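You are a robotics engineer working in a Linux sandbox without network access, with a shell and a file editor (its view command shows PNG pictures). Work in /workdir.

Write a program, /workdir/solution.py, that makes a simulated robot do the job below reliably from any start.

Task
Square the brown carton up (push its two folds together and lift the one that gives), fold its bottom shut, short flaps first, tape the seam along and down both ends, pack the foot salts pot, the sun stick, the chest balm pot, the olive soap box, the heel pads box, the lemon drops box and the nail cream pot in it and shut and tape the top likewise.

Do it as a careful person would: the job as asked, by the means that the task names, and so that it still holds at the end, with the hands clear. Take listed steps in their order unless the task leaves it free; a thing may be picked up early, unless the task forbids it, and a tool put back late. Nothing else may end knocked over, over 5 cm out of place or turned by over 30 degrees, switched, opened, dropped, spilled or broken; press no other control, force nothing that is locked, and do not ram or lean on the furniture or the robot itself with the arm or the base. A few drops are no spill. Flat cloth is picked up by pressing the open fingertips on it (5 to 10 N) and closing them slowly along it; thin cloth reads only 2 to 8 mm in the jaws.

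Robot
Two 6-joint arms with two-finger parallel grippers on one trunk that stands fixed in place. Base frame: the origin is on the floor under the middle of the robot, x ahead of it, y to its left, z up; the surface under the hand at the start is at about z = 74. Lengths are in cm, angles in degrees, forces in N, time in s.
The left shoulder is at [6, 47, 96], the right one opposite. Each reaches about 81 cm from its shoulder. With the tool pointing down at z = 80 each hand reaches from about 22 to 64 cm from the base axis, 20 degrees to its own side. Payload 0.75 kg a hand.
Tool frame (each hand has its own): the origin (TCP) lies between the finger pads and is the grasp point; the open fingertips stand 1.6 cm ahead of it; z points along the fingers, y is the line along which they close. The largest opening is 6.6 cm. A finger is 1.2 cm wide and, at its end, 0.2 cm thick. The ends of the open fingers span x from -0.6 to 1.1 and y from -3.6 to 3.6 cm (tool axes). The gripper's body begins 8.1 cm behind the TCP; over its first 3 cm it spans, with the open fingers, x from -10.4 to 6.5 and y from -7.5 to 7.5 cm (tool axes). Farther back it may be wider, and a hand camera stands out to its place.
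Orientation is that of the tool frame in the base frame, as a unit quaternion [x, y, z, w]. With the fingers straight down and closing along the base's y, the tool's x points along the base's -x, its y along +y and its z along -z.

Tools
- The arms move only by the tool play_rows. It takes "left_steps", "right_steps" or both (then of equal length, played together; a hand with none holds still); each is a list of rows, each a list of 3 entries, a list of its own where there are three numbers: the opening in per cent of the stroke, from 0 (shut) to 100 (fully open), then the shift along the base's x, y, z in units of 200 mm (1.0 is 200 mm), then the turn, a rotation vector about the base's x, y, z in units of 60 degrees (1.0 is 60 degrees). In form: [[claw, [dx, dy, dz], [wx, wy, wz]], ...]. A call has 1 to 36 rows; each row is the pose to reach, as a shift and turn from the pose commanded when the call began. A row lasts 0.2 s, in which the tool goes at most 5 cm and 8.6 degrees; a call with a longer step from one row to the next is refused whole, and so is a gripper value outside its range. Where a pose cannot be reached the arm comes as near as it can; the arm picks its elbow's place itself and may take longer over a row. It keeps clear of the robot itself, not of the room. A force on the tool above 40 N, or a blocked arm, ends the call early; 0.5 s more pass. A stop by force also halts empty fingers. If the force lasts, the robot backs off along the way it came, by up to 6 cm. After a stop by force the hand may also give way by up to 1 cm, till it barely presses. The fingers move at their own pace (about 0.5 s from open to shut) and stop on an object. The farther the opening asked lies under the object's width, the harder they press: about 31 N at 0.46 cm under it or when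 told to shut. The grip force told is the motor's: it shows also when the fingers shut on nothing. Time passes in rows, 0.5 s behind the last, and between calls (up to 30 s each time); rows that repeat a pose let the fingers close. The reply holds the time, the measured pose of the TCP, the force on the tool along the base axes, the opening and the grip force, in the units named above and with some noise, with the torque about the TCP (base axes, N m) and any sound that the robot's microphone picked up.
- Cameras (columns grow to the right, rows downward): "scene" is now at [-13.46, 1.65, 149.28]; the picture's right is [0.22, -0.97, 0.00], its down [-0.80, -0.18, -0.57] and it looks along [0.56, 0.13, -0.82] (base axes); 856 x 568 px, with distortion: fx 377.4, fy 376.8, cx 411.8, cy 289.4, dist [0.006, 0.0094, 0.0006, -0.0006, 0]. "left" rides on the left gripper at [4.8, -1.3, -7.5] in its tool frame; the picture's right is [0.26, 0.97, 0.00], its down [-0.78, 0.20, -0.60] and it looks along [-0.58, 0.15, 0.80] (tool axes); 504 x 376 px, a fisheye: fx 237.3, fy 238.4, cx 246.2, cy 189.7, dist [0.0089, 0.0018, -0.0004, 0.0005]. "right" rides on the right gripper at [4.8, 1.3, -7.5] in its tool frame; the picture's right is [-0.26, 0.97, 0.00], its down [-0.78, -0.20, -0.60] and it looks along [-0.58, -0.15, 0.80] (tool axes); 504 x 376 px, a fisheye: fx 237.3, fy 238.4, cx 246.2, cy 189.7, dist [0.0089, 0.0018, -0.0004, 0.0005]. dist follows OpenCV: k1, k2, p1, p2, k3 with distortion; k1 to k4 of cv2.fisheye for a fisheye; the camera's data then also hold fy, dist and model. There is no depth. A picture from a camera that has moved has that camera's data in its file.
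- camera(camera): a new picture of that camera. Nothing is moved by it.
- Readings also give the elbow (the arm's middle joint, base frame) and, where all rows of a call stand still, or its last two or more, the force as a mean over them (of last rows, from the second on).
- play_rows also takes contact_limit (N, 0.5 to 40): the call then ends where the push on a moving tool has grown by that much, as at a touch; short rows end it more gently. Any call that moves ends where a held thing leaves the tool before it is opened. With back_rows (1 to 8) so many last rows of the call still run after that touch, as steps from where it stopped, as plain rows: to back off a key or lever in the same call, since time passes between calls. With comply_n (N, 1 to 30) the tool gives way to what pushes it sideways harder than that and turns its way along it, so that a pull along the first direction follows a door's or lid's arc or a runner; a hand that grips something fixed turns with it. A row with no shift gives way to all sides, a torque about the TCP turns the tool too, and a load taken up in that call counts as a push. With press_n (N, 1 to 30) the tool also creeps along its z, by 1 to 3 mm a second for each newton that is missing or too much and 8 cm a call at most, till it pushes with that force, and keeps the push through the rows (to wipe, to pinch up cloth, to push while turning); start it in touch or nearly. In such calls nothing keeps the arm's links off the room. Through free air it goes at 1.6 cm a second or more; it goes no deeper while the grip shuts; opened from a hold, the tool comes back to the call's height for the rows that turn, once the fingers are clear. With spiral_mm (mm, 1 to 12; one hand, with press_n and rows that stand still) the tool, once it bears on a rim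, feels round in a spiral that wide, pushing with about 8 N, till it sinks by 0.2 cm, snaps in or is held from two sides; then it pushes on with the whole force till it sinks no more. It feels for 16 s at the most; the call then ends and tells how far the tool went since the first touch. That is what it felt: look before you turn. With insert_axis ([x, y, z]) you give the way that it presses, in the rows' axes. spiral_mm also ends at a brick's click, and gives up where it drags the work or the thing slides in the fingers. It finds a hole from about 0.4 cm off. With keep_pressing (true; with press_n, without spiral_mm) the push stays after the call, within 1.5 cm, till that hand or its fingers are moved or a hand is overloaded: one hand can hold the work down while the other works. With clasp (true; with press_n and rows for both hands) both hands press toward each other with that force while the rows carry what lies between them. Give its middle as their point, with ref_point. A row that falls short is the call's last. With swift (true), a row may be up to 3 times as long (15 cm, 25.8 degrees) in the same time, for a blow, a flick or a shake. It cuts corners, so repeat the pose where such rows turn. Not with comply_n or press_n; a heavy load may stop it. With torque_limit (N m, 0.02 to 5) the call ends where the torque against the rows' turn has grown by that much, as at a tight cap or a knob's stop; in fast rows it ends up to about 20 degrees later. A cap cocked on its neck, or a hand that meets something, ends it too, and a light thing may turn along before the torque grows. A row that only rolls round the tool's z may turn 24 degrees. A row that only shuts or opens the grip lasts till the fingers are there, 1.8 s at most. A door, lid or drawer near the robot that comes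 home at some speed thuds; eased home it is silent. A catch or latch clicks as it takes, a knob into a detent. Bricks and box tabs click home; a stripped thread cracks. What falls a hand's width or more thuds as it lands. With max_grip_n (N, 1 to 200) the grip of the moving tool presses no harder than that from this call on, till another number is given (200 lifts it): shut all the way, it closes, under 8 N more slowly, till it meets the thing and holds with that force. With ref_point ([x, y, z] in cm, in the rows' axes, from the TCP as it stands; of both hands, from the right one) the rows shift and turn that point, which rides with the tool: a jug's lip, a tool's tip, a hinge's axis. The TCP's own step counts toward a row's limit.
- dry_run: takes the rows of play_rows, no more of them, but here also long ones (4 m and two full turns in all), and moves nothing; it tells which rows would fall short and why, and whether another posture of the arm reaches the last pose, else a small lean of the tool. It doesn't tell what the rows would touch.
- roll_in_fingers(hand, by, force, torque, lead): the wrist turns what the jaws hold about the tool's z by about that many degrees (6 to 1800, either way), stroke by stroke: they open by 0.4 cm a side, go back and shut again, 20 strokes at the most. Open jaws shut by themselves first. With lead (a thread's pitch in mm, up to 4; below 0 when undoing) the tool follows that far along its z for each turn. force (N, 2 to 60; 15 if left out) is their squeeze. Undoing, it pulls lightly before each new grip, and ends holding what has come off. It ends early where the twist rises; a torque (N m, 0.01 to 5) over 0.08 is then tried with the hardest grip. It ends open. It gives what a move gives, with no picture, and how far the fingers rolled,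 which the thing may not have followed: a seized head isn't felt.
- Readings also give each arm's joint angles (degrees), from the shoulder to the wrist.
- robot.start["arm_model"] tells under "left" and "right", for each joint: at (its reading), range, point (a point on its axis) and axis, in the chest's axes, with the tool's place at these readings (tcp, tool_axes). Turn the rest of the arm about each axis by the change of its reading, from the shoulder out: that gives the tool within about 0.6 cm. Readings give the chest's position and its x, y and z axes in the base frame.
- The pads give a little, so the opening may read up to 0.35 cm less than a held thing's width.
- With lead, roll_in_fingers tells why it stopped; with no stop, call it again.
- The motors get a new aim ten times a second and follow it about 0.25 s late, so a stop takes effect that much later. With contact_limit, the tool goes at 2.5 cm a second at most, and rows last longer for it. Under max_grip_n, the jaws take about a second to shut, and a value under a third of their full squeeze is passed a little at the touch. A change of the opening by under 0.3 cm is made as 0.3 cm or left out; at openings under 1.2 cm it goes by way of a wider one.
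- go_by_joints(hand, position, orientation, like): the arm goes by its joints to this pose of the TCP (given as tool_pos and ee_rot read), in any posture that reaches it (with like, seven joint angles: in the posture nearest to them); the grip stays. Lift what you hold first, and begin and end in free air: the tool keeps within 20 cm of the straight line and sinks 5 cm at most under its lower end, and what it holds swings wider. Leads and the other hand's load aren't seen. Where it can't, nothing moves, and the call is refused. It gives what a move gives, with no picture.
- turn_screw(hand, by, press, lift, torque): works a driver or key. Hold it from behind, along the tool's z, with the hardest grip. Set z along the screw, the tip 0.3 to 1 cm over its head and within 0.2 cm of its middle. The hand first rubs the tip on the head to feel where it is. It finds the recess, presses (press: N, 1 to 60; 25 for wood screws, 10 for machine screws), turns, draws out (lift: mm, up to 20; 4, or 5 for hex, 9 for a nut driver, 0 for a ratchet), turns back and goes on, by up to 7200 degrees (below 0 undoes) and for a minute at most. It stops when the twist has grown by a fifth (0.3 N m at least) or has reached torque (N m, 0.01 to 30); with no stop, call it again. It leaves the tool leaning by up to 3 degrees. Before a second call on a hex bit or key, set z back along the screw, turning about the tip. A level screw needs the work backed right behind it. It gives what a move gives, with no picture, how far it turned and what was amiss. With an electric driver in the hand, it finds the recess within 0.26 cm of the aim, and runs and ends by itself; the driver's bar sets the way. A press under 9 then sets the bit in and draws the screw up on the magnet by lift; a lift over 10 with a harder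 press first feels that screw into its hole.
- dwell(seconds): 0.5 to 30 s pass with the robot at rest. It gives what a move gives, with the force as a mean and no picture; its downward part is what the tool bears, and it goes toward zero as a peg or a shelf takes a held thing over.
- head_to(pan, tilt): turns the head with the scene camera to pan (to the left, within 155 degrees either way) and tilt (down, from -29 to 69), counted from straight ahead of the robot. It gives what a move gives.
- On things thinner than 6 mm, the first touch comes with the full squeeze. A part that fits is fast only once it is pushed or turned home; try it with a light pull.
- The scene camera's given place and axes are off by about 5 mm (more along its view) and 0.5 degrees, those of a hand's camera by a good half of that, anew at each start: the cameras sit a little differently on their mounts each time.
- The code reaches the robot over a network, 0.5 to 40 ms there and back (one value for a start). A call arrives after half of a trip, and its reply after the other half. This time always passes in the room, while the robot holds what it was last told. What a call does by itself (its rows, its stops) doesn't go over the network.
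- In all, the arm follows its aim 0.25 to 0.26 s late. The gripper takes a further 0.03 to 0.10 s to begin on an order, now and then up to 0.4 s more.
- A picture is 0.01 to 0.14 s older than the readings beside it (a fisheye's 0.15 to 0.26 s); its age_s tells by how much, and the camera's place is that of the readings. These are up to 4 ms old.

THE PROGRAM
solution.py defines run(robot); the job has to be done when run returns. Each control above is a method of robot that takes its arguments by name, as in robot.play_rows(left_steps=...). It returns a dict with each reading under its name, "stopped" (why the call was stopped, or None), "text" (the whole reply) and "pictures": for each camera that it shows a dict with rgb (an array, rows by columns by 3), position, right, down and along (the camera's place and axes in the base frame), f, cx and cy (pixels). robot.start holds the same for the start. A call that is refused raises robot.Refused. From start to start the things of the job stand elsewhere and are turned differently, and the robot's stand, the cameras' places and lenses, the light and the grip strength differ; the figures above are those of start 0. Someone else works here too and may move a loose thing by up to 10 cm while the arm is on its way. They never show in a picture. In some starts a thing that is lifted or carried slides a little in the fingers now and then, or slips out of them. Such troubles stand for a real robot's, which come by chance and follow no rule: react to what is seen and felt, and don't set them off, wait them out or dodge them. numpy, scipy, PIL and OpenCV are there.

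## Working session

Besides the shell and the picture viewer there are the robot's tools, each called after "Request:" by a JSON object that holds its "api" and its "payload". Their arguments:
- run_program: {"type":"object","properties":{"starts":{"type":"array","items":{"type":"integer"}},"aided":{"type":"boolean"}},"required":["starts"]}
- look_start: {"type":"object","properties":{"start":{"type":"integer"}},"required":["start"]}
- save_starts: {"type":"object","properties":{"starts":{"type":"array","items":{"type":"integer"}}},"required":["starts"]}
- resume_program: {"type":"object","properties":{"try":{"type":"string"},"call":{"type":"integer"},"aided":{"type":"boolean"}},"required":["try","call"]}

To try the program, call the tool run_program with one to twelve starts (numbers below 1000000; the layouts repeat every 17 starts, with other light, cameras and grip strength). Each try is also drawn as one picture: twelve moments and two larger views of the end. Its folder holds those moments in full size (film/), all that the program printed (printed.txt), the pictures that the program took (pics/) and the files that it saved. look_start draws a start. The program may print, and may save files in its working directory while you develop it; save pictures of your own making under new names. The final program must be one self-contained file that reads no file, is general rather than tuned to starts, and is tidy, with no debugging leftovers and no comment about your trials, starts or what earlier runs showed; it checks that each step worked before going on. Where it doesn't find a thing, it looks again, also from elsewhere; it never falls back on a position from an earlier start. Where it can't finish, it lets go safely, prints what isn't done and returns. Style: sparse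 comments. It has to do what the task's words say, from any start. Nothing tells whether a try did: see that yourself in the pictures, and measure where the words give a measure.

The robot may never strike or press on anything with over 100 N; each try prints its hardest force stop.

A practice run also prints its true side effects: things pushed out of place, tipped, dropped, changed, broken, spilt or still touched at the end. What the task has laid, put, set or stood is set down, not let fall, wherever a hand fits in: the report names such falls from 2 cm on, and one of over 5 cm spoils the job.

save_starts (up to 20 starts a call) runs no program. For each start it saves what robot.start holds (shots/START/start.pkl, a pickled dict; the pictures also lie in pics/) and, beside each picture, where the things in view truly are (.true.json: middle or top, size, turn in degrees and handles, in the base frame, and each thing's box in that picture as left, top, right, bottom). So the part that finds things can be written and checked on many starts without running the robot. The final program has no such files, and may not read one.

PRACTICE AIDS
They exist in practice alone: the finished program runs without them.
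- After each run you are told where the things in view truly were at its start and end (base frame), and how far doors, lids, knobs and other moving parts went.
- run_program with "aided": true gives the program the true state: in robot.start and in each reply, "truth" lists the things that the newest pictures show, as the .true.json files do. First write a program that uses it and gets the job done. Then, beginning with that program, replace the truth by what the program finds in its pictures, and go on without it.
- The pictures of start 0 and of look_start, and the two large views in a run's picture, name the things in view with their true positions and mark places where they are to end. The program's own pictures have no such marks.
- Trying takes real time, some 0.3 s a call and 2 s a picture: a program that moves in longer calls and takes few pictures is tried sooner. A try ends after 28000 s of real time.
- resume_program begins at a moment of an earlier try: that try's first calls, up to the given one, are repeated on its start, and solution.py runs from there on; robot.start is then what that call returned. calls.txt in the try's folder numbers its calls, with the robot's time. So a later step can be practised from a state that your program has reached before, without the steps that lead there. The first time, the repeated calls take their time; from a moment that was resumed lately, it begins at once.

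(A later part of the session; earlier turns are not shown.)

Request:
{"api": "run_program", "payload": {"starts": [97,98,99,100,101,102,103,104,105,106,107,108]}}

```text
start 97: the program ran to its end; ended at 1273 s after 763 calls; force stops 0; side effects: none; picture: runs/167_start97/film.png
truly, at the start (base frame, cm): foot salts pot middle [45.0, 29.9, 78.6], turned -25.0 degrees; brown carton inside top [32.0, 4.0, 82.7], turned -89.0 degrees; sun stick middle [47.2, -26.2, 78.8], turned 165.0 degrees; chest balm pot middle [52.6, 4.8, 77.0], turned -6.0 degrees; olive soap box middle [31.5, 29.5, 78.6], turned 118.0 degrees; heel pads box middle [41.0, -27.1, 78.4], turned -112.0 degrees; lemon drops box middle [32.2, -28.3, 77.9], turned -3.0 degrees; nail cream pot middle [31.4, 19.5, 77.4], turned 164.0 degrees; brown carton back wall middle [36.8, -10.9, 76.0], turned to 178.0 degrees (shut 90.0, open 0.0); brown carton back bottom flap middle [28.0, -11.1, 76.0], turned to 0.0 degrees (shut 90.0, open 0.0); packing board middle [36.7, -3.4, 74.4], turned -89.0 degrees; brown carton back top flap middle [45.7, -10.7, 76.0], turned to 0.0 degrees (shut 90.0, open 0.0); brown carton left bottom flap middle [27.9, 7.4, 75.7], turned to 0.0 degrees (shut 90.0, open 0.0); brown carton front bottom flap middle [27.6, 3.9, 75.1], turned to 0.0 degrees (shut 90.0, open 0.0); brown carton left wall middle [36.4, 7.6, 75.7], turned to 2.0 degrees (shut 90.0, open 0.0); brown carton front top flap middle [45.4, 4.3, 75.1], turned to 0.0 degrees (shut 90.0, open 0.0)
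truly, at the end (base frame, cm): brown carton middle [47.1, -6.3, 80.1], turned -46.0 degrees; red tape gun middle [37.5, -42.7, 77.8], turned 0.0 degrees; brown carton back top flap middle [38.9, -14.4, 85.2], turned to 90.2 degrees (shut 90.0, open 0.0); brown carton right top flap middle [46.7, -17.0, 84.8], turned to 90.0 degrees (shut 90.0, open 0.0); brown carton back wall middle [36.1, -17.0, 80.1], turned to 90.4 degrees (shut 90.0, open 0.0); brown carton front top flap middle [44.4, -8.9, 85.2], turned to 90.3 degrees (shut 90.0, open 0.0); brown carton left top flap middle [36.5, -6.3, 84.8], turned to 90.0 degrees (shut 90.0, open 0.0)
truly, parts that move: brown carton back wall turns from 90 (shut) to 0 (open) degrees: 178 at the start, 45 to 178 on the way, 90.4 at the end; brown carton back bottom flap turns from 90 (shut) to 0 (open) degrees: 0 at the start, -7.9 to 90.4 on the way, 90.1 at the end; brown carton back top flap turns from 90 (shut) to 0 (open) degrees: 0 at the start, -98.8 to 90.3 on the way, 90.2 at the end; brown carton left bottom flap turns from 90 (shut) to 0 (open) degrees: 0 at the start, 0 to 111.5 on the way, 89.8 at the end; brown carton front bottom flap turns from 90 (shut) to 0 (open) degrees: 0 at the start, -2.3 to 90.3 on the way, 90 at the end; brown carton left wall turns from 90 (shut) to 0 (open) degrees: 2 at the start, 2 to 135 on the way, 89.6 at the end; brown carton front top flap turns from 90 (shut) to 0 (open) degrees: 0 at the start, -90 to 90.3 on the way, 90.3 at the end; brown carton left top flap turns from 90 (shut) to 0 (open) degrees: 0 at the start, 0 to 101.7 on the way, 90 at the end
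The carton is packed, shut and taped.

start 98: the program ran to its end; ended at 1311 s after 802 calls; force stops 0; side effects: none; picture: runs/167_start98/film.png
truly, at the start (base frame, cm): foot salts pot middle [48.1, 21.2, 78.6], turned -136.0 degrees; brown carton inside top [32.7, 5.1, 82.7], turned -90.0 degrees; sun stick middle [57.5, -7.2, 76.8], turned -108.0 degrees; chest balm pot middle [47.1, 31.7, 77.0], turned -175.0 degrees; olive soap box middle [39.3, 19.7, 78.6], turned 123.0 degrees; heel pads box middle [68.1, -26.4, 77.5], turned -40.0 degrees; lemon drops box middle [30.7, -26.7, 77.9], turned -137.0 degrees; nail cream pot middle [27.2, 28.2, 77.4], turned 122.0 degrees; brown carton back wall middle [37.0, -9.9, 76.0], turned to 178.0 degrees (shut 90.0, open 0.0); brown carton back bottom flap middle [28.1, -9.8, 76.0], turned to 0.0 degrees (shut 90.0, open 0.0); packing board middle [37.1, -2.4, 74.4], turned -90.0 degrees; brown carton back top flap middle [45.9, -9.9, 76.0], turned to 0.0 degrees (shut 90.0, open 0.0); brown carton front bottom flap middle [28.3, 5.2, 75.1], turned to 0.0 degrees (shut 90.0, open 0.0); brown carton left wall middle [37.2, 8.6, 75.7], turned to 2.0 degrees (shut 90.0, open 0.0); brown carton left bottom flap middle [28.7, 8.7, 75.7], turned to 0.0 degrees (shut 90.0, open 0.0); brown carton front top flap middle [46.0, 5.0, 75.1], turned to 0.0 degrees (shut 90.0, open 0.0)
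truly, at the end (base frame, cm): brown carton middle [46.3, -7.3, 80.1], turned -47.0 degrees; red tape gun middle [37.0, -41.8, 77.8], turned -1.0 degrees; brown carton back top flap middle [38.2, -15.5, 85.2], turned to 90.2 degrees (shut 90.0, open 0.0); brown carton back wall middle [35.4, -18.1, 80.1], turned to 91.3 degrees (shut 90.0, open 0.0); brown carton front top flap middle [43.5, -9.9, 85.2], turned to 90.3 degrees (shut 90.0, open 0.0); brown carton left top flap middle [35.8, -7.3, 84.8], turned to 90.0 degrees (shut 90.0, open 0.0)
truly, parts that move: brown carton back wall turns from 90 (shut) to 0 (open) degrees: 178 at the start, 45 to 178 on the way, 91.3 at the end; brown carton back bottom flap turns from 90 (shut) to 0 (open) degrees: 0 at the start, -8.7 to 90.3 on the way, 90.1 at the end; brown carton back top flap turns from 90 (shut) to 0 (open) degrees: 0 at the start, -102.1 to 90.3 on the way, 90.2 at the end; brown carton front bottom flap turns from 90 (shut) to 0 (open) degrees: 0 at the start, -2.4 to 90.3 on the way, 90 at the end; brown carton left wall turns from 90 (shut) to 0 (open) degrees: 2 at the start, 2 to 135 on the way, 88.7 at the end; brown carton left bottom flap turns from 90 (shut) to 0 (open) degrees: 0 at the start, 0 to 112 on the way, 89.8 at the end; brown carton front top flap turns from 90 (shut) to 0 (open) degrees: 0 at the start, -90.1 to 90.3 on the way, 90.3 at the end; brown carton left top flap turns from 90 (shut) to 0 (open) degrees: 0 at the start, 0 to 101.7 on the way, 90 at the end
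The carton is packed, shut and taped.

start 99: the program ran to its end; ended at 1467 s after 870 calls; force stops 0; side effects: none; picture: runs/167_start99/film.png
truly, at the start (base frame, cm): foot salts pot middle [66.0, 24.2, 76.3], turned -97.0 degrees; brown carton inside top [38.0, 1.0, 82.7], turned -90.0 degrees; sun stick middle [62.6, -26.8, 77.9], turned -169.0 degrees; chest balm pot middle [54.2, 29.3, 77.0], turned 79.0 degrees; olive soap box middle [43.5, 15.7, 78.6], turned 162.0 degrees; heel pads box middle [56.0, -32.5, 78.4], turned -180.0 degrees; lemon drops box middle [40.5, -30.8, 77.9], turned 2.0 degrees; nail cream pot middle [31.6, 23.2, 77.4], turned -135.0 degrees; brown carton back bottom flap middle [33.6, -14.0, 76.0], turned to 0.0 degrees (shut 90.0, open 0.0); brown carton left bottom flap middle [34.0, 4.5, 75.7], turned to 0.0 degrees (shut 90.0, open 0.0); brown carton back wall middle [42.5, -14.0, 76.0], turned to 178.0 degrees (shut 90.0, open 0.0); brown carton left wall middle [42.5, 4.5, 75.7], turned to 2.0 degrees (shut 90.0, open 0.0); brown carton front bottom flap middle [33.6, 1.0, 75.1], turned to 0.0 degrees (shut 90.0, open 0.0); packing board middle [42.5, -6.5, 74.4], turned -90.0 degrees; brown carton back top flap middle [51.4, -14.0, 76.0], turned to 0.0 degrees (shut 90.0, open 0.0); brown carton left top flap middle [51.0, 4.5, 75.7], turned to 0.0 degrees (shut 90.0, open 0.0)
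truly, at the end (base frame, cm): brown carton middle [47.0, -6.1, 80.1], turned -46.0 degrees; red tape gun middle [42.6, -45.7, 77.8], turned -1.0 degrees; brown carton back top flap middle [38.8, -14.2, 85.2], turned to 90.2 degrees (shut 90.0, open 0.0); brown carton right top flap middle [46.7, -16.8, 84.8], turned to 89.9 degrees (shut 90.0, open 0.0); brown carton back wall middle [36.0, -16.9, 80.1], turned to 90.3 degrees (shut 90.0, open 0.0); brown carton front top flap middle [44.3, -8.8, 85.2], turned to 90.2 degrees (shut 90.0, open 0.0); brown carton left top flap middle [36.4, -6.2, 84.8], turned to 89.9 degrees (shut 90.0, open 0.0)
truly, parts that move: brown carton back bottom flap turns from 90 (shut) to 0 (open) degrees: 0 at the start, -10 to 90.3 on the way, 90.1 at the end; brown carton left bottom flap turns from 90 (shut) to 0 (open) degrees: 0 at the start, 0 to 111.6 on the way, 89.8 at the end; brown carton back wall turns from 90 (shut) to 0 (open) degrees: 178 at the start, 45 to 178 on the way, 90.3 at the end; brown carton left wall turns from 90 (shut) to 0 (open) degrees: 2 at the start, 2 to 96.6 on the way, 89.7 at the end; brown carton front bottom flap turns from 90 (shut) to 0 (open) degrees: 0 at the start, -2.5 to 90.3 on the way, 90 at the end; brown carton back top flap turns from 90 (shut) to 0 (open) degrees: 0 at the start, -101.9 to 90.3 on the way, 90.2 at the end; brown carton left top flap turns from 90 (shut) to 0 (open) degrees: 0 at the start, 0 to 101.7 on the way, 89.9 at the end; brown carton front top flap turns from 90 (shut) to 0 (open) degrees: 0 at the start, -88.1 to 90.3 on the way, 90.2 at the end
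Once more: the tape gun slipped.
The carton is packed, shut and taped.

start 100: the program ran to its end; ended at 1410 s after 836 calls; force stops 0; side effects: none; picture: runs/167_start100/film.png
truly, at the start (base frame, cm): brown carton middle [41.5, 8.8, 75.1], turned -87.0 degrees; foot salts pot middle [58.1, 13.4, 78.6], turned 45.0 degrees; brown carton inside top [37.1, 8.5, 82.7], turned -87.0 degrees; sun stick middle [54.0, -19.0, 78.8], turned -73.0 degrees; chest balm pot middle [56.1, 28.3, 77.0], turned 117.0 degrees; olive soap box middle [32.4, 35.1, 78.6], turned -33.0 degrees; heel pads box middle [50.7, -25.6, 78.4], turned -128.0 degrees; lemon drops box middle [30.8, -24.6, 77.9], turned 125.0 degrees; nail cream pot middle [37.9, 29.1, 77.4], turned -82.0 degrees; brown carton back bottom flap middle [33.4, -6.7, 76.0], turned to 0.0 degrees (shut 90.0, open 0.0); brown carton back wall middle [42.3, -6.2, 76.0], turned to 178.0 degrees (shut 90.0, open 0.0); brown carton front bottom flap middle [32.7, 8.3, 75.1], turned to 0.0 degrees (shut 90.0, open 0.0); packing board middle [41.9, 1.3, 74.4], turned -87.0 degrees; brown carton left bottom flap middle [32.9, 11.8, 75.7], turned to 0.0 degrees (shut 90.0, open 0.0); brown carton left wall middle [41.3, 12.3, 75.7], turned to 2.0 degrees (shut 90.0, open 0.0); brown carton back top flap middle [51.2, -5.7, 76.0], turned to 0.0 degrees (shut 90.0, open 0.0)
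truly, at the end (base frame, cm): brown carton middle [46.9, -6.0, 80.1], turned -45.0 degrees; red tape gun middle [44.0, -37.7, 77.8], turned 2.0 degrees; brown carton back top flap middle [39.0, -14.4, 85.2], turned to 90.2 degrees (shut 90.0, open 0.0); brown carton right top flap middle [46.8, -16.8, 84.8], turned to 90.0 degrees (shut 90.0, open 0.0); brown carton back wall middle [36.3, -17.1, 80.1], turned to 91.7 degrees (shut 90.0, open 0.0); brown carton front top flap middle [44.2, -8.7, 85.2], turned to 90.3 degrees (shut 90.0, open 0.0); brown carton left top flap middle [36.5, -6.3, 84.8], turned to 90.0 degrees (shut 90.0, open 0.0)
truly, parts that move: brown carton back bottom flap turns from 90 (shut) to 0 (open) degrees: 0 at the start, -20.2 to 90.3 on the way, 90.1 at the end; brown carton back wall turns from 90 (shut) to 0 (open) degrees: 178 at the start, 45 to 178 on the way, 91.7 at the end; brown carton front bottom flap turns from 90 (shut) to 0 (open) degrees: 0 at the start, -24.9 to 90.3 on the way, 90.1 at the end; brown carton left bottom flap turns from 90 (shut) to 0 (open) degrees: 0 at the start, 0 to 111.7 on the way, 89.8 at the end; brown carton left wall turns from 90 (shut) to 0 (open) degrees: 2 at the start, 2 to 96.4 on the way, 88.3 at the end; brown carton back top flap turns from 90 (shut) to 0 (open) degrees: 0 at the start, -102.4 to 90.3 on the way, 90.2 at the end; brown carton left top flap turns from 90 (shut) to 0 (open) degrees: 0 at the start, 0 to 101.7 on the way, 90 at the end; brown carton front top flap turns from 90 (shut) to 0 (open) degrees: 0 at the start, -89.5 to 90.3 on the way, 90.3 at the end
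Once more: the sun stick slipped.
The carton is packed, shut and taped.

start 101: the program ran to its end; ended at 1493 s after 898 calls; force stops 0; side effects: none; picture: runs/167_start101/film.png
truly, at the start (base frame, cm): foot salts pot middle [64.9, 20.9, 76.2], turned 83.0 degrees; brown carton inside top [38.0, 1.0, 82.7], turned -90.0 degrees; sun stick middle [65.3, -14.8, 75.7], turned -92.0 degrees; chest balm pot middle [59.3, -4.7, 77.0], turned -84.0 degrees; olive soap box middle [44.5, 25.8, 78.6], turned -173.0 degrees; heel pads box middle [53.6, -30.3, 78.4], turned 52.0 degrees; lemon drops box middle [30.8, -34.2, 77.9], turned 11.0 degrees; nail cream pot middle [35.2, 22.0, 77.4], turned 6.0 degrees; brown carton back bottom flap middle [33.6, -14.0, 76.0], turned to 0.0 degrees (shut 90.0, open 0.0); brown carton back wall middle [42.5, -14.0, 76.0], turned to 178.0 degrees (shut 90.0, open 0.0); packing board middle [42.5, -6.5, 74.4], turned -90.0 degrees; brown carton front bottom flap middle [33.6, 1.0, 75.1], turned to 0.0 degrees (shut 90.0, open 0.0); brown carton left bottom flap middle [34.0, 4.5, 75.7], turned to 0.0 degrees (shut 90.0, open 0.0); brown carton back top flap middle [51.4, -14.0, 76.0], turned to 0.0 degrees (shut 90.0, open 0.0); brown carton left wall middle [42.5, 4.5, 75.7], turned to 2.0 degrees (shut 90.0, open 0.0); brown carton front top flap middle [51.4, 1.0, 75.1], turned to 0.0 degrees (shut 90.0, open 0.0)
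truly, at the end (base frame, cm): brown carton middle [46.9, -5.8, 80.1], turned -45.0 degrees; red tape gun middle [42.8, -46.1, 77.8], turned -2.0 degrees; brown carton back top flap middle [38.8, -14.1, 85.2], turned to 90.2 degrees (shut 90.0, open 0.0); brown carton back wall middle [36.1, -16.8, 80.1], turned to 90.5 degrees (shut 90.0, open 0.0); brown carton front top flap middle [44.2, -8.5, 85.2], turned to 90.3 degrees (shut 90.0, open 0.0); brown carton left top flap middle [36.3, -6.1, 84.8], turned to 89.9 degrees (shut 90.0, open 0.0)
truly, parts that move: brown carton back bottom flap turns from 90 (shut) to 0 (open) degrees: 0 at the start, -8.8 to 90.3 on the way, 90.1 at the end; brown carton back wall turns from 90 (shut) to 0 (open) degrees: 178 at the start, 45 to 178 on the way, 90.5 at the end; brown carton front bottom flap turns from 90 (shut) to 0 (open) degrees: 0 at the start, -2.6 to 90.3 on the way, 90 at the end; brown carton left bottom flap turns from 90 (shut) to 0 (open) degrees: 0 at the start, 0 to 111.5 on the way, 89.8 at the end; brown carton back top flap turns from 90 (shut) to 0 (open) degrees: 0 at the start, -101.8 to 90.3 on the way, 90.2 at the end; brown carton left wall turns from 90 (shut) to 0 (open) degrees: 2 at the start, 2 to 97.6 on the way, 89.5 at the end; brown carton front top flap turns from 90 (shut) to 0 (open) degrees: 0 at the start, -89.4 to 90.4 on the way, 90.3 at the end; brown carton left top flap turns from 90 (shut) to 0 (open) degrees: 0 at the start, 0 to 101.8 on the way, 89.9 at the end
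Once more: the lemon drops box is not where it was.
Once more: the foot salts pot slipped.
Once more: the olive soap box slipped.
The carton is packed, shut and taped.

start 102: the program ran to its end; ended at 1335 s after 804 calls; force stops 0; side effects: none; picture: runs/167_start102/film.png
truly, at the start (base frame, cm): foot salts pot middle [58.0, 31.0, 78.6], turned 7.0 degrees; brown carton inside top [37.6, 3.8, 82.7], turned -90.0 degrees; sun stick middle [66.0, -32.1, 75.7], turned -95.0 degrees; chest balm pot middle [47.1, 28.7, 77.0], turned 162.0 degrees; olive soap box middle [39.6, 19.2, 78.6], turned -70.0 degrees; heel pads box middle [57.5, -9.6, 78.4], turned -106.0 degrees; lemon drops box middle [42.0, -31.5, 77.9], turned 17.0 degrees; nail cream pot middle [34.1, 29.8, 77.4], turned 127.0 degrees; brown carton back bottom flap middle [33.2, -11.2, 76.0], turned to 0.0 degrees (shut 90.0, open 0.0); brown carton back wall middle [42.1, -11.2, 76.0], turned to 178.0 degrees (shut 90.0, open 0.0); brown carton left bottom flap middle [33.6, 7.3, 75.7], turned to 0.0 degrees (shut 90.0, open 0.0); brown carton left wall middle [42.1, 7.3, 75.7], turned to 2.0 degrees (shut 90.0, open 0.0); packing board middle [42.1, -3.7, 74.4], turned -90.0 degrees; brown carton front bottom flap middle [33.2, 3.8, 75.1], turned to 0.0 degrees (shut 90.0, open 0.0); brown carton back top flap middle [50.9, -11.2, 76.0], turned to 0.0 degrees (shut 90.0, open 0.0); brown carton left top flap middle [50.6, 7.3, 75.7], turned to 0.0 degrees (shut 90.0, open 0.0)
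truly, at the end (base frame, cm): brown carton middle [47.0, -6.3, 80.1], turned -45.0 degrees; red tape gun middle [41.4, -43.1, 77.8], turned -1.0 degrees; brown carton back top flap middle [39.0, -14.6, 85.2], turned to 90.2 degrees (shut 90.0, open 0.0); brown carton back wall middle [36.3, -17.3, 80.1], turned to 91.0 degrees (shut 90.0, open 0.0); brown carton front top flap middle [44.3, -9.0, 85.2], turned to 90.2 degrees (shut 90.0, open 0.0); brown carton left top flap middle [36.5, -6.5, 84.8], turned to 89.9 degrees (shut 90.0, open 0.0)
truly, parts that move: brown carton back bottom flap turns from 90 (shut) to 0 (open) degrees: 0 at the start, -1.4 to 90.3 on the way, 90.1 at the end; brown carton back wall turns from 90 (shut) to 0 (open) degrees: 178 at the start, 45 to 178 on the way, 91 at the end; brown carton left bottom flap turns from 90 (shut) to 0 (open) degrees: 0 at the start, 0 to 111.4 on the way, 89.8 at the end; brown carton left wall turns from 90 (shut) to 0 (open) degrees: 2 at the start, 2 to 95.8 on the way, 89 at the end; brown carton front bottom flap turns from 90 (shut) to 0 (open) degrees: 0 at the start, -2.4 to 90.3 on the way, 90 at the end; brown carton back top flap turns from 90 (shut) to 0 (open) degrees: 0 at the start, -101 to 90.3 on the way, 90.2 at the end; brown carton left top flap turns from 90 (shut) to 0 (open) degrees: 0 at the start, 0 to 101.7 on the way, 89.9 at the end; brown carton front top flap turns from 90 (shut) to 0 (open) degrees: 0 at the start, -90.3 to 90.3 on the way, 90.2 at the end
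The carton is packed, shut and taped.

start 103: the program ran to its end; ended at 1425 s after 932 calls; force stops 0; side effects: none; picture: runs/167_start103/film.png
truly, at the start (base frame, cm): brown carton middle [37.5, 6.0, 75.1], turned -90.0 degrees; foot salts pot middle [54.0, 7.9, 78.6], turned 25.0 degrees; brown carton inside top [33.0, 6.0, 82.7], turned -90.0 degrees; sun stick middle [52.0, -22.6, 78.8], turned -163.0 degrees; chest balm pot middle [62.3, 28.5, 76.1], turned -100.0 degrees; olive soap box middle [37.2, 33.1, 78.6], turned 13.0 degrees; heel pads box middle [65.8, -28.4, 77.5], turned 111.0 degrees; lemon drops box middle [29.6, -23.6, 77.9], turned 28.0 degrees; nail cream pot middle [40.5, 25.3, 77.4], turned 8.0 degrees; brown carton left wall middle [37.5, 9.5, 75.7], turned to 2.0 degrees (shut 90.0, open 0.0); brown carton left bottom flap middle [29.0, 9.5, 75.7], turned to 0.0 degrees (shut 90.0, open 0.0); brown carton back bottom flap middle [28.6, -9.0, 76.0], turned to 0.0 degrees (shut 90.0, open 0.0); brown carton left top flap middle [46.0, 9.5, 75.7], turned to 0.0 degrees (shut 90.0, open 0.0); brown carton front bottom flap middle [28.6, 6.0, 75.1], turned to 0.0 degrees (shut 90.0, open 0.0); brown carton back wall middle [37.5, -9.0, 76.0], turned to 178.0 degrees (shut 90.0, open 0.0); brown carton front top flap middle [46.4, 6.0, 75.1], turned to 0.0 degrees (shut 90.0, open 0.0)
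truly, at the end (base frame, cm): brown carton middle [46.4, -5.8, 80.1], turned -45.0 degrees; foot salts pot middle [42.6, 40.4, 78.6], turned 89.0 degrees; brown carton inside top [41.0, -11.3, 75.7], turned -45.0 degrees; sun stick middle [50.5, -53.0, 77.9], turned 106.0 degrees; chest balm pot middle [38.3, -13.8, 77.3], turned 89.0 degrees; olive soap box middle [26.5, 40.6, 78.6], turned -179.0 degrees; heel pads box middle [34.8, -53.2, 77.5], turned 91.0 degrees; lemon drops box middle [26.8, -27.3, 77.1], turned 124.0 degrees; nail cream pot middle [44.8, -8.4, 77.7], turned 32.0 degrees; brown carton back top flap middle [33.8, -19.1, 87.6], turned to -51.3 degrees (shut 90.0, open 0.0); red tape gun middle [38.0, -40.9, 77.8], turned -2.0 degrees; brown carton right top flap middle [49.1, -19.2, 88.6], turned to -0.0 degrees (shut 90.0, open 0.0); brown carton back wall middle [35.9, -17.0, 80.1], turned to 91.5 degrees (shut 90.0, open 0.0); brown carton right wall middle [49.1, -19.3, 80.1], turned to 88.5 degrees (shut 90.0, open 0.0); brown carton left top flap middle [33.2, -3.5, 88.6], turned to 0.0 degrees (shut 90.0, open 0.0); brown carton back bottom flap middle [38.6, -14.3, 75.1], turned to 90.0 degrees (shut 90.0, open 0.0)
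truly, parts that move: brown carton left wall turns from 90 (shut) to 0 (open) degrees: 2 at the start, 2 to 95.1 on the way, 88.5 at the end; brown carton left bottom flap turns from 90 (shut) to 0 (open) degrees: 0 at the start, 0 to 111.4 on the way, 89.7 at the end; brown carton back bottom flap turns from 90 (shut) to 0 (open) degrees: 0 at the start, -1.4 to 90.3 on the way, 90 at the end; brown carton left top flap turns from 90 (shut) to 0 (open) degrees: 0 at the start, 0 to 0 on the way, 0 at the end; brown carton front bottom flap turns from 90 (shut) to 0 (open) degrees: 0 at the start, -3 to 90.3 on the way, 90.2 at the end; brown carton back wall turns from 90 (shut) to 0 (open) degrees: 178 at the start, 45 to 178 on the way, 91.5 at the end; brown carton front top flap turns from 90 (shut) to 0 (open) degrees: 0 at the start, -94.1 to 1.7 on the way, -47.6 at the end; brown carton back top flap turns from 90 (shut) to 0 (open) degrees: 0 at the start, -101 to 0.6 on the way, -51.3 at the end
Once more: the lemon drops box slipped.
Once more: the lemon drops box could not be packed.
Once more: the lemon drops box could not be packed.
Once more: the lemon drops box could not be packed.
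Stopped, because the lemon drops box could not be packed. Not done: packing the goods; folding and taping the top; putting the tape gun back; drawing the hands back.

start 104: the program ran to its end; ended at 1333 s after 798 calls; force stops 0; side effects: none; picture: runs/167_start104/film.png
truly, at the start (base frame, cm): foot salts pot middle [58.5, 2.2, 77.9], turned 83.0 degrees; brown carton inside top [33.0, 1.0, 82.7], turned -90.0 degrees; sun stick middle [53.9, -34.2, 78.8], turned -14.0 degrees; chest balm pot middle [51.5, 26.4, 77.0], turned 97.0 degrees; olive soap box middle [30.3, 26.1, 78.6], turned 143.0 degrees; heel pads box middle [57.8, -24.8, 77.2], turned -108.0 degrees; lemon drops box middle [27.2, -32.7, 77.9], turned -98.0 degrees; nail cream pot middle [37.4, 28.8, 77.4], turned -21.0 degrees; brown carton back wall middle [37.5, -14.0, 76.0], turned to 178.0 degrees (shut 90.0, open 0.0); brown carton back bottom flap middle [28.6, -14.0, 76.0], turned to 0.0 degrees (shut 90.0, open 0.0); packing board middle [37.5, -6.5, 74.4], turned -90.0 degrees; brown carton back top flap middle [46.4, -14.0, 76.0], turned to 0.0 degrees (shut 90.0, open 0.0); brown carton front bottom flap middle [28.6, 1.0, 75.1], turned to 0.0 degrees (shut 90.0, open 0.0); brown carton left bottom flap middle [29.0, 4.5, 75.7], turned to 0.0 degrees (shut 90.0, open 0.0); brown carton left wall middle [37.5, 4.5, 75.7], turned to 2.0 degrees (shut 90.0, open 0.0); brown carton front top flap middle [46.4, 1.0, 75.1], turned to 0.0 degrees (shut 90.0, open 0.0)
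truly, at the end (base frame, cm): brown carton middle [47.5, -5.9, 80.1], turned -45.0 degrees; red tape gun middle [38.0, -45.9, 77.8], turned -2.0 degrees; brown carton back top flap middle [39.5, -14.3, 85.2], turned to 90.2 degrees (shut 90.0, open 0.0); brown carton back wall middle [36.8, -17.0, 80.1], turned to 91.0 degrees (shut 90.0, open 0.0); brown carton right top flap middle [47.4, -16.7, 84.8], turned to 89.9 degrees (shut 90.0, open 0.0); brown carton front top flap middle [44.8, -8.6, 85.2], turned to 90.2 degrees (shut 90.0, open 0.0); brown carton left top flap middle [37.0, -6.2, 84.8], turned to 89.9 degrees (shut 90.0, open 0.0)
truly, parts that move: brown carton back wall turns from 90 (shut) to 0 (open) degrees: 178 at the start, 45 to 178 on the way, 91 at the end; brown carton back bottom flap turns from 90 (shut) to 0 (open) degrees: 0 at the start, -7.5 to 90.3 on the way, 90 at the end; brown carton back top flap turns from 90 (shut) to 0 (open) degrees: 0 at the start, -100.7 to 90.3 on the way, 90.2 at the end; brown carton front bottom flap turns from 90 (shut) to 0 (open) degrees: 0 at the start, -2.1 to 90.3 on the way, 90 at the end; brown carton left bottom flap turns from 90 (shut) to 0 (open) degrees: 0 at the start, 0 to 111.6 on the way, 89.8 at the end; brown carton left wall turns from 90 (shut) to 0 (open) degrees: 2 at the start, 2 to 96.7 on the way, 89 at the end; brown carton front top flap turns from 90 (shut) to 0 (open) degrees: 0 at the start, -90.8 to 90.3 on the way, 90.2 at the end; brown carton left top flap turns from 90 (shut) to 0 (open) degrees: 0 at the start, 0 to 101.7 on the way, 89.9 at the end
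The carton is packed, shut and taped.

start 105: the program ran to its end; ended at 1500 s after 886 calls; force stops 0; side effects: none; picture: runs/167_start105/film.png
truly, at the start (base frame, cm): foot salts pot middle [63.8, 16.5, 77.7], turned -75.0 degrees; brown carton inside top [36.1, 1.3, 82.7], turned -88.0 degrees; sun stick middle [45.9, -31.3, 78.8], turned -70.0 degrees; chest balm pot middle [45.6, 22.1, 77.0], turned -33.0 degrees; olive soap box middle [37.2, 29.0, 78.6], turned -160.0 degrees; heel pads box middle [58.2, -21.8, 78.4], turned 118.0 degrees; lemon drops box middle [31.8, -27.7, 77.9], turned 34.0 degrees; nail cream pot middle [31.4, 22.3, 77.4], turned 12.0 degrees; brown carton back bottom flap middle [32.2, -13.8, 76.0], turned to 0.0 degrees (shut 90.0, open 0.0); brown carton back wall middle [41.1, -13.5, 76.0], turned to 178.0 degrees (shut 90.0, open 0.0); packing board middle [40.8, -6.1, 74.4], turned -88.0 degrees; brown carton front bottom flap middle [31.7, 1.2, 75.1], turned to 0.0 degrees (shut 90.0, open 0.0); brown carton left bottom flap middle [32.0, 4.7, 75.7], turned to 0.0 degrees (shut 90.0, open 0.0); brown carton back top flap middle [50.0, -13.3, 76.0], turned to 0.0 degrees (shut 90.0, open 0.0); brown carton left wall middle [40.5, 4.9, 75.7], turned to 2.0 degrees (shut 90.0, open 0.0); brown carton front top flap middle [49.5, 1.7, 75.1], turned to 0.0 degrees (shut 90.0, open 0.0)
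truly, at the end (base frame, cm): brown carton middle [47.7, -6.8, 80.1], turned -46.0 degrees; red tape gun middle [42.2, -45.3, 77.8], turned 1.0 degrees; brown carton back top flap middle [39.3, -14.7, 85.2], turned to 90.2 degrees (shut 90.0, open 0.0); brown carton back wall middle [36.5, -17.4, 80.1], turned to 89.7 degrees (shut 90.0, open 0.0); brown carton front top flap middle [44.9, -9.4, 85.2], turned to 90.2 degrees (shut 90.0, open 0.0); brown carton left top flap middle [37.0, -6.8, 84.8], turned to 89.9 degrees (shut 90.0, open 0.0)
truly, parts that move: brown carton back bottom flap turns from 90 (shut) to 0 (open) degrees: 0 at the start, -14.5 to 90.3 on the way, 90 at the end; brown carton back wall turns from 90 (shut) to 0 (open) degrees: 178 at the start, 45 to 178 on the way, 89.7 at the end; brown carton front bottom flap turns from 90 (shut) to 0 (open) degrees: 0 at the start, -22.6 to 90.3 on the way, 90 at the end; brown carton left bottom flap turns from 90 (shut) to 0 (open) degrees: 0 at the start, 0 to 111.8 on the way, 89.8 at the end; brown carton back top flap turns from 90 (shut) to 0 (open) degrees: 0 at the start, -97.8 to 90.3 on the way, 90.2 at the end; brown carton left wall turns from 90 (shut) to 0 (open) degrees: 2 at the start, 2 to 97.2 on the way, 90.3 at the end; brown carton front top flap turns from 90 (shut) to 0 (open) degrees: 0 at the start, -83.9 to 90.4 on the way, 90.2 at the end; brown carton left top flap turns from 90 (shut) to 0 (open) degrees: 0 at the start, 0 to 101.7 on the way, 89.9 at the end
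Once more: the lemon drops box slipped.
Once more: the hand missed the lemon drops box.
The carton is packed, shut and taped.

start 106: the program ran to its end; ended at 1281 s after 786 calls; force stops 0; side effects: none; picture: runs/167_start106/film.png
truly, at the start (base frame, cm): foot salts pot middle [58.7, -1.2, 78.6], turned -24.0 degrees; brown carton inside top [38.0, 6.0, 82.7], turned -90.0 degrees; sun stick middle [62.8, -23.2, 77.9], turned 92.0 degrees; chest balm pot middle [60.6, 33.2, 76.8], turned -178.0 degrees; olive soap box middle [33.7, 31.1, 78.6], turned 66.0 degrees; heel pads box middle [56.9, -26.5, 78.4], turned 78.0 degrees; lemon drops box middle [42.3, -29.1, 77.9], turned 69.0 degrees; nail cream pot middle [37.9, 22.3, 77.4], turned -175.0 degrees; brown carton left wall middle [42.5, 9.5, 75.7], turned to 2.0 degrees (shut 90.0, open 0.0); brown carton left bottom flap middle [34.0, 9.5, 75.7], turned to 0.0 degrees (shut 90.0, open 0.0); brown carton front bottom flap middle [33.6, 6.0, 75.1], turned to 0.0 degrees (shut 90.0, open 0.0); brown carton left top flap middle [51.0, 9.5, 75.7], turned to 0.0 degrees (shut 90.0, open 0.0); brown carton front top flap middle [51.4, 6.0, 75.1], turned to 0.0 degrees (shut 90.0, open 0.0); brown carton back bottom flap middle [33.6, -9.0, 76.0], turned to 0.0 degrees (shut 90.0, open 0.0); packing board middle [42.5, -1.5, 74.4], turned -90.0 degrees; brown carton back wall middle [42.5, -9.0, 76.0], turned to 178.0 degrees (shut 90.0, open 0.0)
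truly, at the end (base frame, cm): brown carton middle [47.5, -5.9, 80.1], turned -45.0 degrees; red tape gun middle [42.0, -40.7, 77.8], turned -1.0 degrees; brown carton back top flap middle [39.7, -14.4, 85.2], turned to 90.2 degrees (shut 90.0, open 0.0); brown carton right top flap middle [47.4, -16.8, 84.8], turned to 90.0 degrees (shut 90.0, open 0.0); brown carton back wall middle [37.0, -17.1, 80.1], turned to 91.9 degrees (shut 90.0, open 0.0); brown carton right wall middle [50.2, -19.4, 80.1], turned to 88.1 degrees (shut 90.0, open 0.0); brown carton front top flap middle [44.8, -8.6, 85.2], turned to 90.3 degrees (shut 90.0, open 0.0); brown carton left top flap middle [37.1, -6.2, 84.8], turned to 90.0 degrees (shut 90.0, open 0.0)
truly, parts that move: brown carton left wall turns from 90 (shut) to 0 (open) degrees: 2 at the start, 2 to 97.7 on the way, 88.1 at the end; brown carton left bottom flap turns from 90 (shut) to 0 (open) degrees: 0 at the start, 0 to 111.8 on the way, 89.8 at the end; brown carton front bottom flap turns from 90 (shut) to 0 (open) degrees: 0 at the start, -2.6 to 90.3 on the way, 90 at the end; brown carton left top flap turns from 90 (shut) to 0 (open) degrees: 0 at the start, 0 to 101.7 on the way, 90 at the end; brown carton front top flap turns from 90 (shut) to 0 (open) degrees: 0 at the start, -89.1 to 90.3 on the way, 90.3 at the end; brown carton back bottom flap turns from 90 (shut) to 0 (open) degrees: 0 at the start, -8.4 to 90.3 on the way, 90.1 at the end; brown carton back wall turns from 90 (shut) to 0 (open) degrees: 178 at the start, 45 to 178 on the way, 91.9 at the end; brown carton back top flap turns from 90 (shut) to 0 (open) degrees: 0 at the start, -100.9 to 90.3 on the way, 90.2 at the end
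The carton is packed, shut and taped.

start 107: the program ran to its end; ended at 1375 s after 809 calls; force stops 0; side effects: none; picture: runs/167_start107/film.png
truly, at the start (base frame, cm): foot salts pot middle [55.7, 35.1, 78.6], turned -176.0 degrees; brown carton inside top [36.8, 10.4, 82.7], turned -89.0 degrees; sun stick middle [57.9, -1.1, 78.8], turned 156.0 degrees; chest balm pot middle [57.7, 21.5, 77.0], turned 74.0 degrees; olive soap box middle [32.0, 35.4, 78.6], turned -146.0 degrees; heel pads box middle [51.1, -19.1, 78.4], turned -47.0 degrees; lemon drops box middle [41.5, -21.5, 77.9], turned 69.0 degrees; nail cream pot middle [43.6, 31.5, 77.4], turned 128.0 degrees; brown carton back bottom flap middle [32.7, -4.6, 76.0], turned to 0.0 degrees (shut 90.0, open 0.0); brown carton back wall middle [41.6, -4.5, 76.0], turned to 178.0 degrees (shut 90.0, open 0.0); packing board middle [41.5, 3.0, 74.4], turned -89.0 degrees; brown carton back top flap middle [50.5, -4.3, 76.0], turned to 0.0 degrees (shut 90.0, open 0.0); brown carton front bottom flap middle [32.4, 10.3, 75.1], turned to 0.0 degrees (shut 90.0, open 0.0); brown carton left bottom flap middle [32.7, 13.9, 75.7], turned to 0.0 degrees (shut 90.0, open 0.0); brown carton left wall middle [41.2, 14.0, 75.7], turned to 2.0 degrees (shut 90.0, open 0.0); brown carton front top flap middle [50.2, 10.7, 75.1], turned to 0.0 degrees (shut 90.0, open 0.0)
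truly, at the end (base frame, cm): brown carton middle [47.2, -6.3, 80.1], turned -45.0 degrees; red tape gun middle [42.7, -36.3, 77.8], turned 0.0 degrees; brown carton back top flap middle [38.9, -14.4, 85.2], turned to 90.2 degrees (shut 90.0, open 0.0); brown carton right top flap middle [46.9, -16.9, 84.8], turned to 89.9 degrees (shut 90.0, open 0.0); brown carton back wall middle [36.2, -17.1, 80.1], turned to 90.0 degrees (shut 90.0, open 0.0); brown carton front top flap middle [44.5, -9.0, 85.2], turned to 90.2 degrees (shut 90.0, open 0.0); brown carton left top flap middle [36.5, -6.4, 84.8], turned to 89.9 degrees (shut 90.0, open 0.0)
truly, parts that move: brown carton back bottom flap turns from 90 (shut) to 0 (open) degrees: 0 at the start, -7.7 to 90.3 on the way, 90.1 at the end; brown carton back wall turns from 90 (shut) to 0 (open) degrees: 178 at the start, 45 to 178 on the way, 90 at the end; brown carton back top flap turns from 90 (shut) to 0 (open) degrees: 0 at the start, -100.9 to 90.3 on the way, 90.2 at the end; brown carton front bottom flap turns from 90 (shut) to 0 (open) degrees: 0 at the start, -2.6 to 90.3 on the way, 90 at the end; brown carton left bottom flap turns from 90 (shut) to 0 (open) degrees: 0 at the start, 0 to 111.6 on the way, 89.8 at the end; brown carton left wall turns from 90 (shut) to 0 (open) degrees: 2 at the start, 2 to 135 on the way, 90 at the end; brown carton front top flap turns from 90 (shut) to 0 (open) degrees: 0 at the start, -92.8 to 90.4 on the way, 90.2 at the end; brown carton left top flap turns from 90 (shut) to 0 (open) degrees: 0 at the start, 0 to 101.7 on the way, 89.9 at the end
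The carton is packed, shut and taped.

start 108: the program ran to its end; ended at 3676 s after 2022 calls; force stops 0; side effects: none; picture: runs/167_start108/film.png
truly, at the start (base frame, cm): foot salts pot middle [55.7, 22.8, 78.6], turned -135.0 degrees; brown carton inside top [37.0, 7.1, 82.7], turned -89.0 degrees; sun stick middle [65.7, -12.4, 75.7], turned 92.0 degrees; chest balm pot middle [57.7, 14.1, 77.0], turned -12.0 degrees; olive soap box middle [43.5, 30.0, 78.6], turned 65.0 degrees; heel pads box middle [46.1, -26.4, 78.4], turned -89.0 degrees; lemon drops box middle [39.4, -24.2, 77.9], turned 48.0 degrees; nail cream pot middle [30.6, 22.7, 77.4], turned -53.0 degrees; brown carton back bottom flap middle [32.9, -8.0, 76.0], turned to 0.0 degrees (shut 90.0, open 0.0); brown carton back wall middle [41.8, -7.8, 76.0], turned to 178.0 degrees (shut 90.0, open 0.0); packing board middle [41.6, -0.3, 74.4], turned -89.0 degrees; brown carton back top flap middle [50.7, -7.6, 76.0], turned to 0.0 degrees (shut 90.0, open 0.0); brown carton front bottom flap middle [32.6, 7.0, 75.1], turned to 0.0 degrees (shut 90.0, open 0.0); brown carton left bottom flap middle [32.9, 10.6, 75.7], turned to 0.0 degrees (shut 90.0, open 0.0); brown carton left wall middle [41.4, 10.7, 75.7], turned to 2.0 degrees (shut 90.0, open 0.0); brown carton left top flap middle [49.9, 10.9, 75.7], turned to 0.0 degrees (shut 90.0, open 0.0)
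truly, at the end (base frame, cm): brown carton middle [46.2, -4.5, 80.1], turned -43.0 degrees; red tape gun middle [42.8, -39.1, 77.8], turned 0.0 degrees; brown carton back top flap middle [38.6, -13.2, 85.2], turned to 90.2 degrees (shut 90.0, open 0.0); brown carton right top flap middle [46.4, -15.3, 84.8], turned to 89.9 degrees (shut 90.0, open 0.0); brown carton back wall middle [36.0, -16.0, 80.1], turned to 91.2 degrees (shut 90.0, open 0.0); brown carton front top flap middle [43.6, -7.3, 85.2], turned to 90.2 degrees (shut 90.0, open 0.0); brown carton left top flap middle [35.7, -5.2, 84.8], turned to 89.9 degrees (shut 90.0, open 0.0)
truly, parts that move: brown carton back bottom flap turns from 90 (shut) to 0 (open) degrees: 0 at the start, -19 to 90.4 on the way, 90 at the end; brown carton back wall turns from 90 (shut) to 0 (open) degrees: 178 at the start, 46.4 to 178 on the way, 91.2 at the end; brown carton back top flap turns from 90 (shut) to 0 (open) degrees: 0 at the start, -98.4 to 90.3 on the way, 90.2 at the end; brown carton front bottom flap turns from 90 (shut) to 0 (open) degrees: 0 at the start, -17.4 to 90.3 on the way, 90 at the end; brown carton left bottom flap turns from 90 (shut) to 0 (open) degrees: 0 at the start, 0 to 111.7 on the way, 89.8 at the end; brown carton left wall turns from 90 (shut) to 0 (open) degrees: 2 at the start, 2 to 97 on the way, 88.8 at the end; brown carton left top flap turns from 90 (shut) to 0 (open) degrees: 0 at the start, 0 to 101.8 on the way, 89.9 at the end; brown carton front top flap turns from 90 (shut) to 0 (open) degrees: 0 at the start, -85.8 to 90.4 on the way, 90.2 at the end
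Once more: the seam does not get taped.
Once more: the seam does not get taped.
Once more: the seam does not get taped.
Stopped, because the seam does not get taped. Not done: folding and taping the top; putting the tape gun back; drawing the hands back.
```

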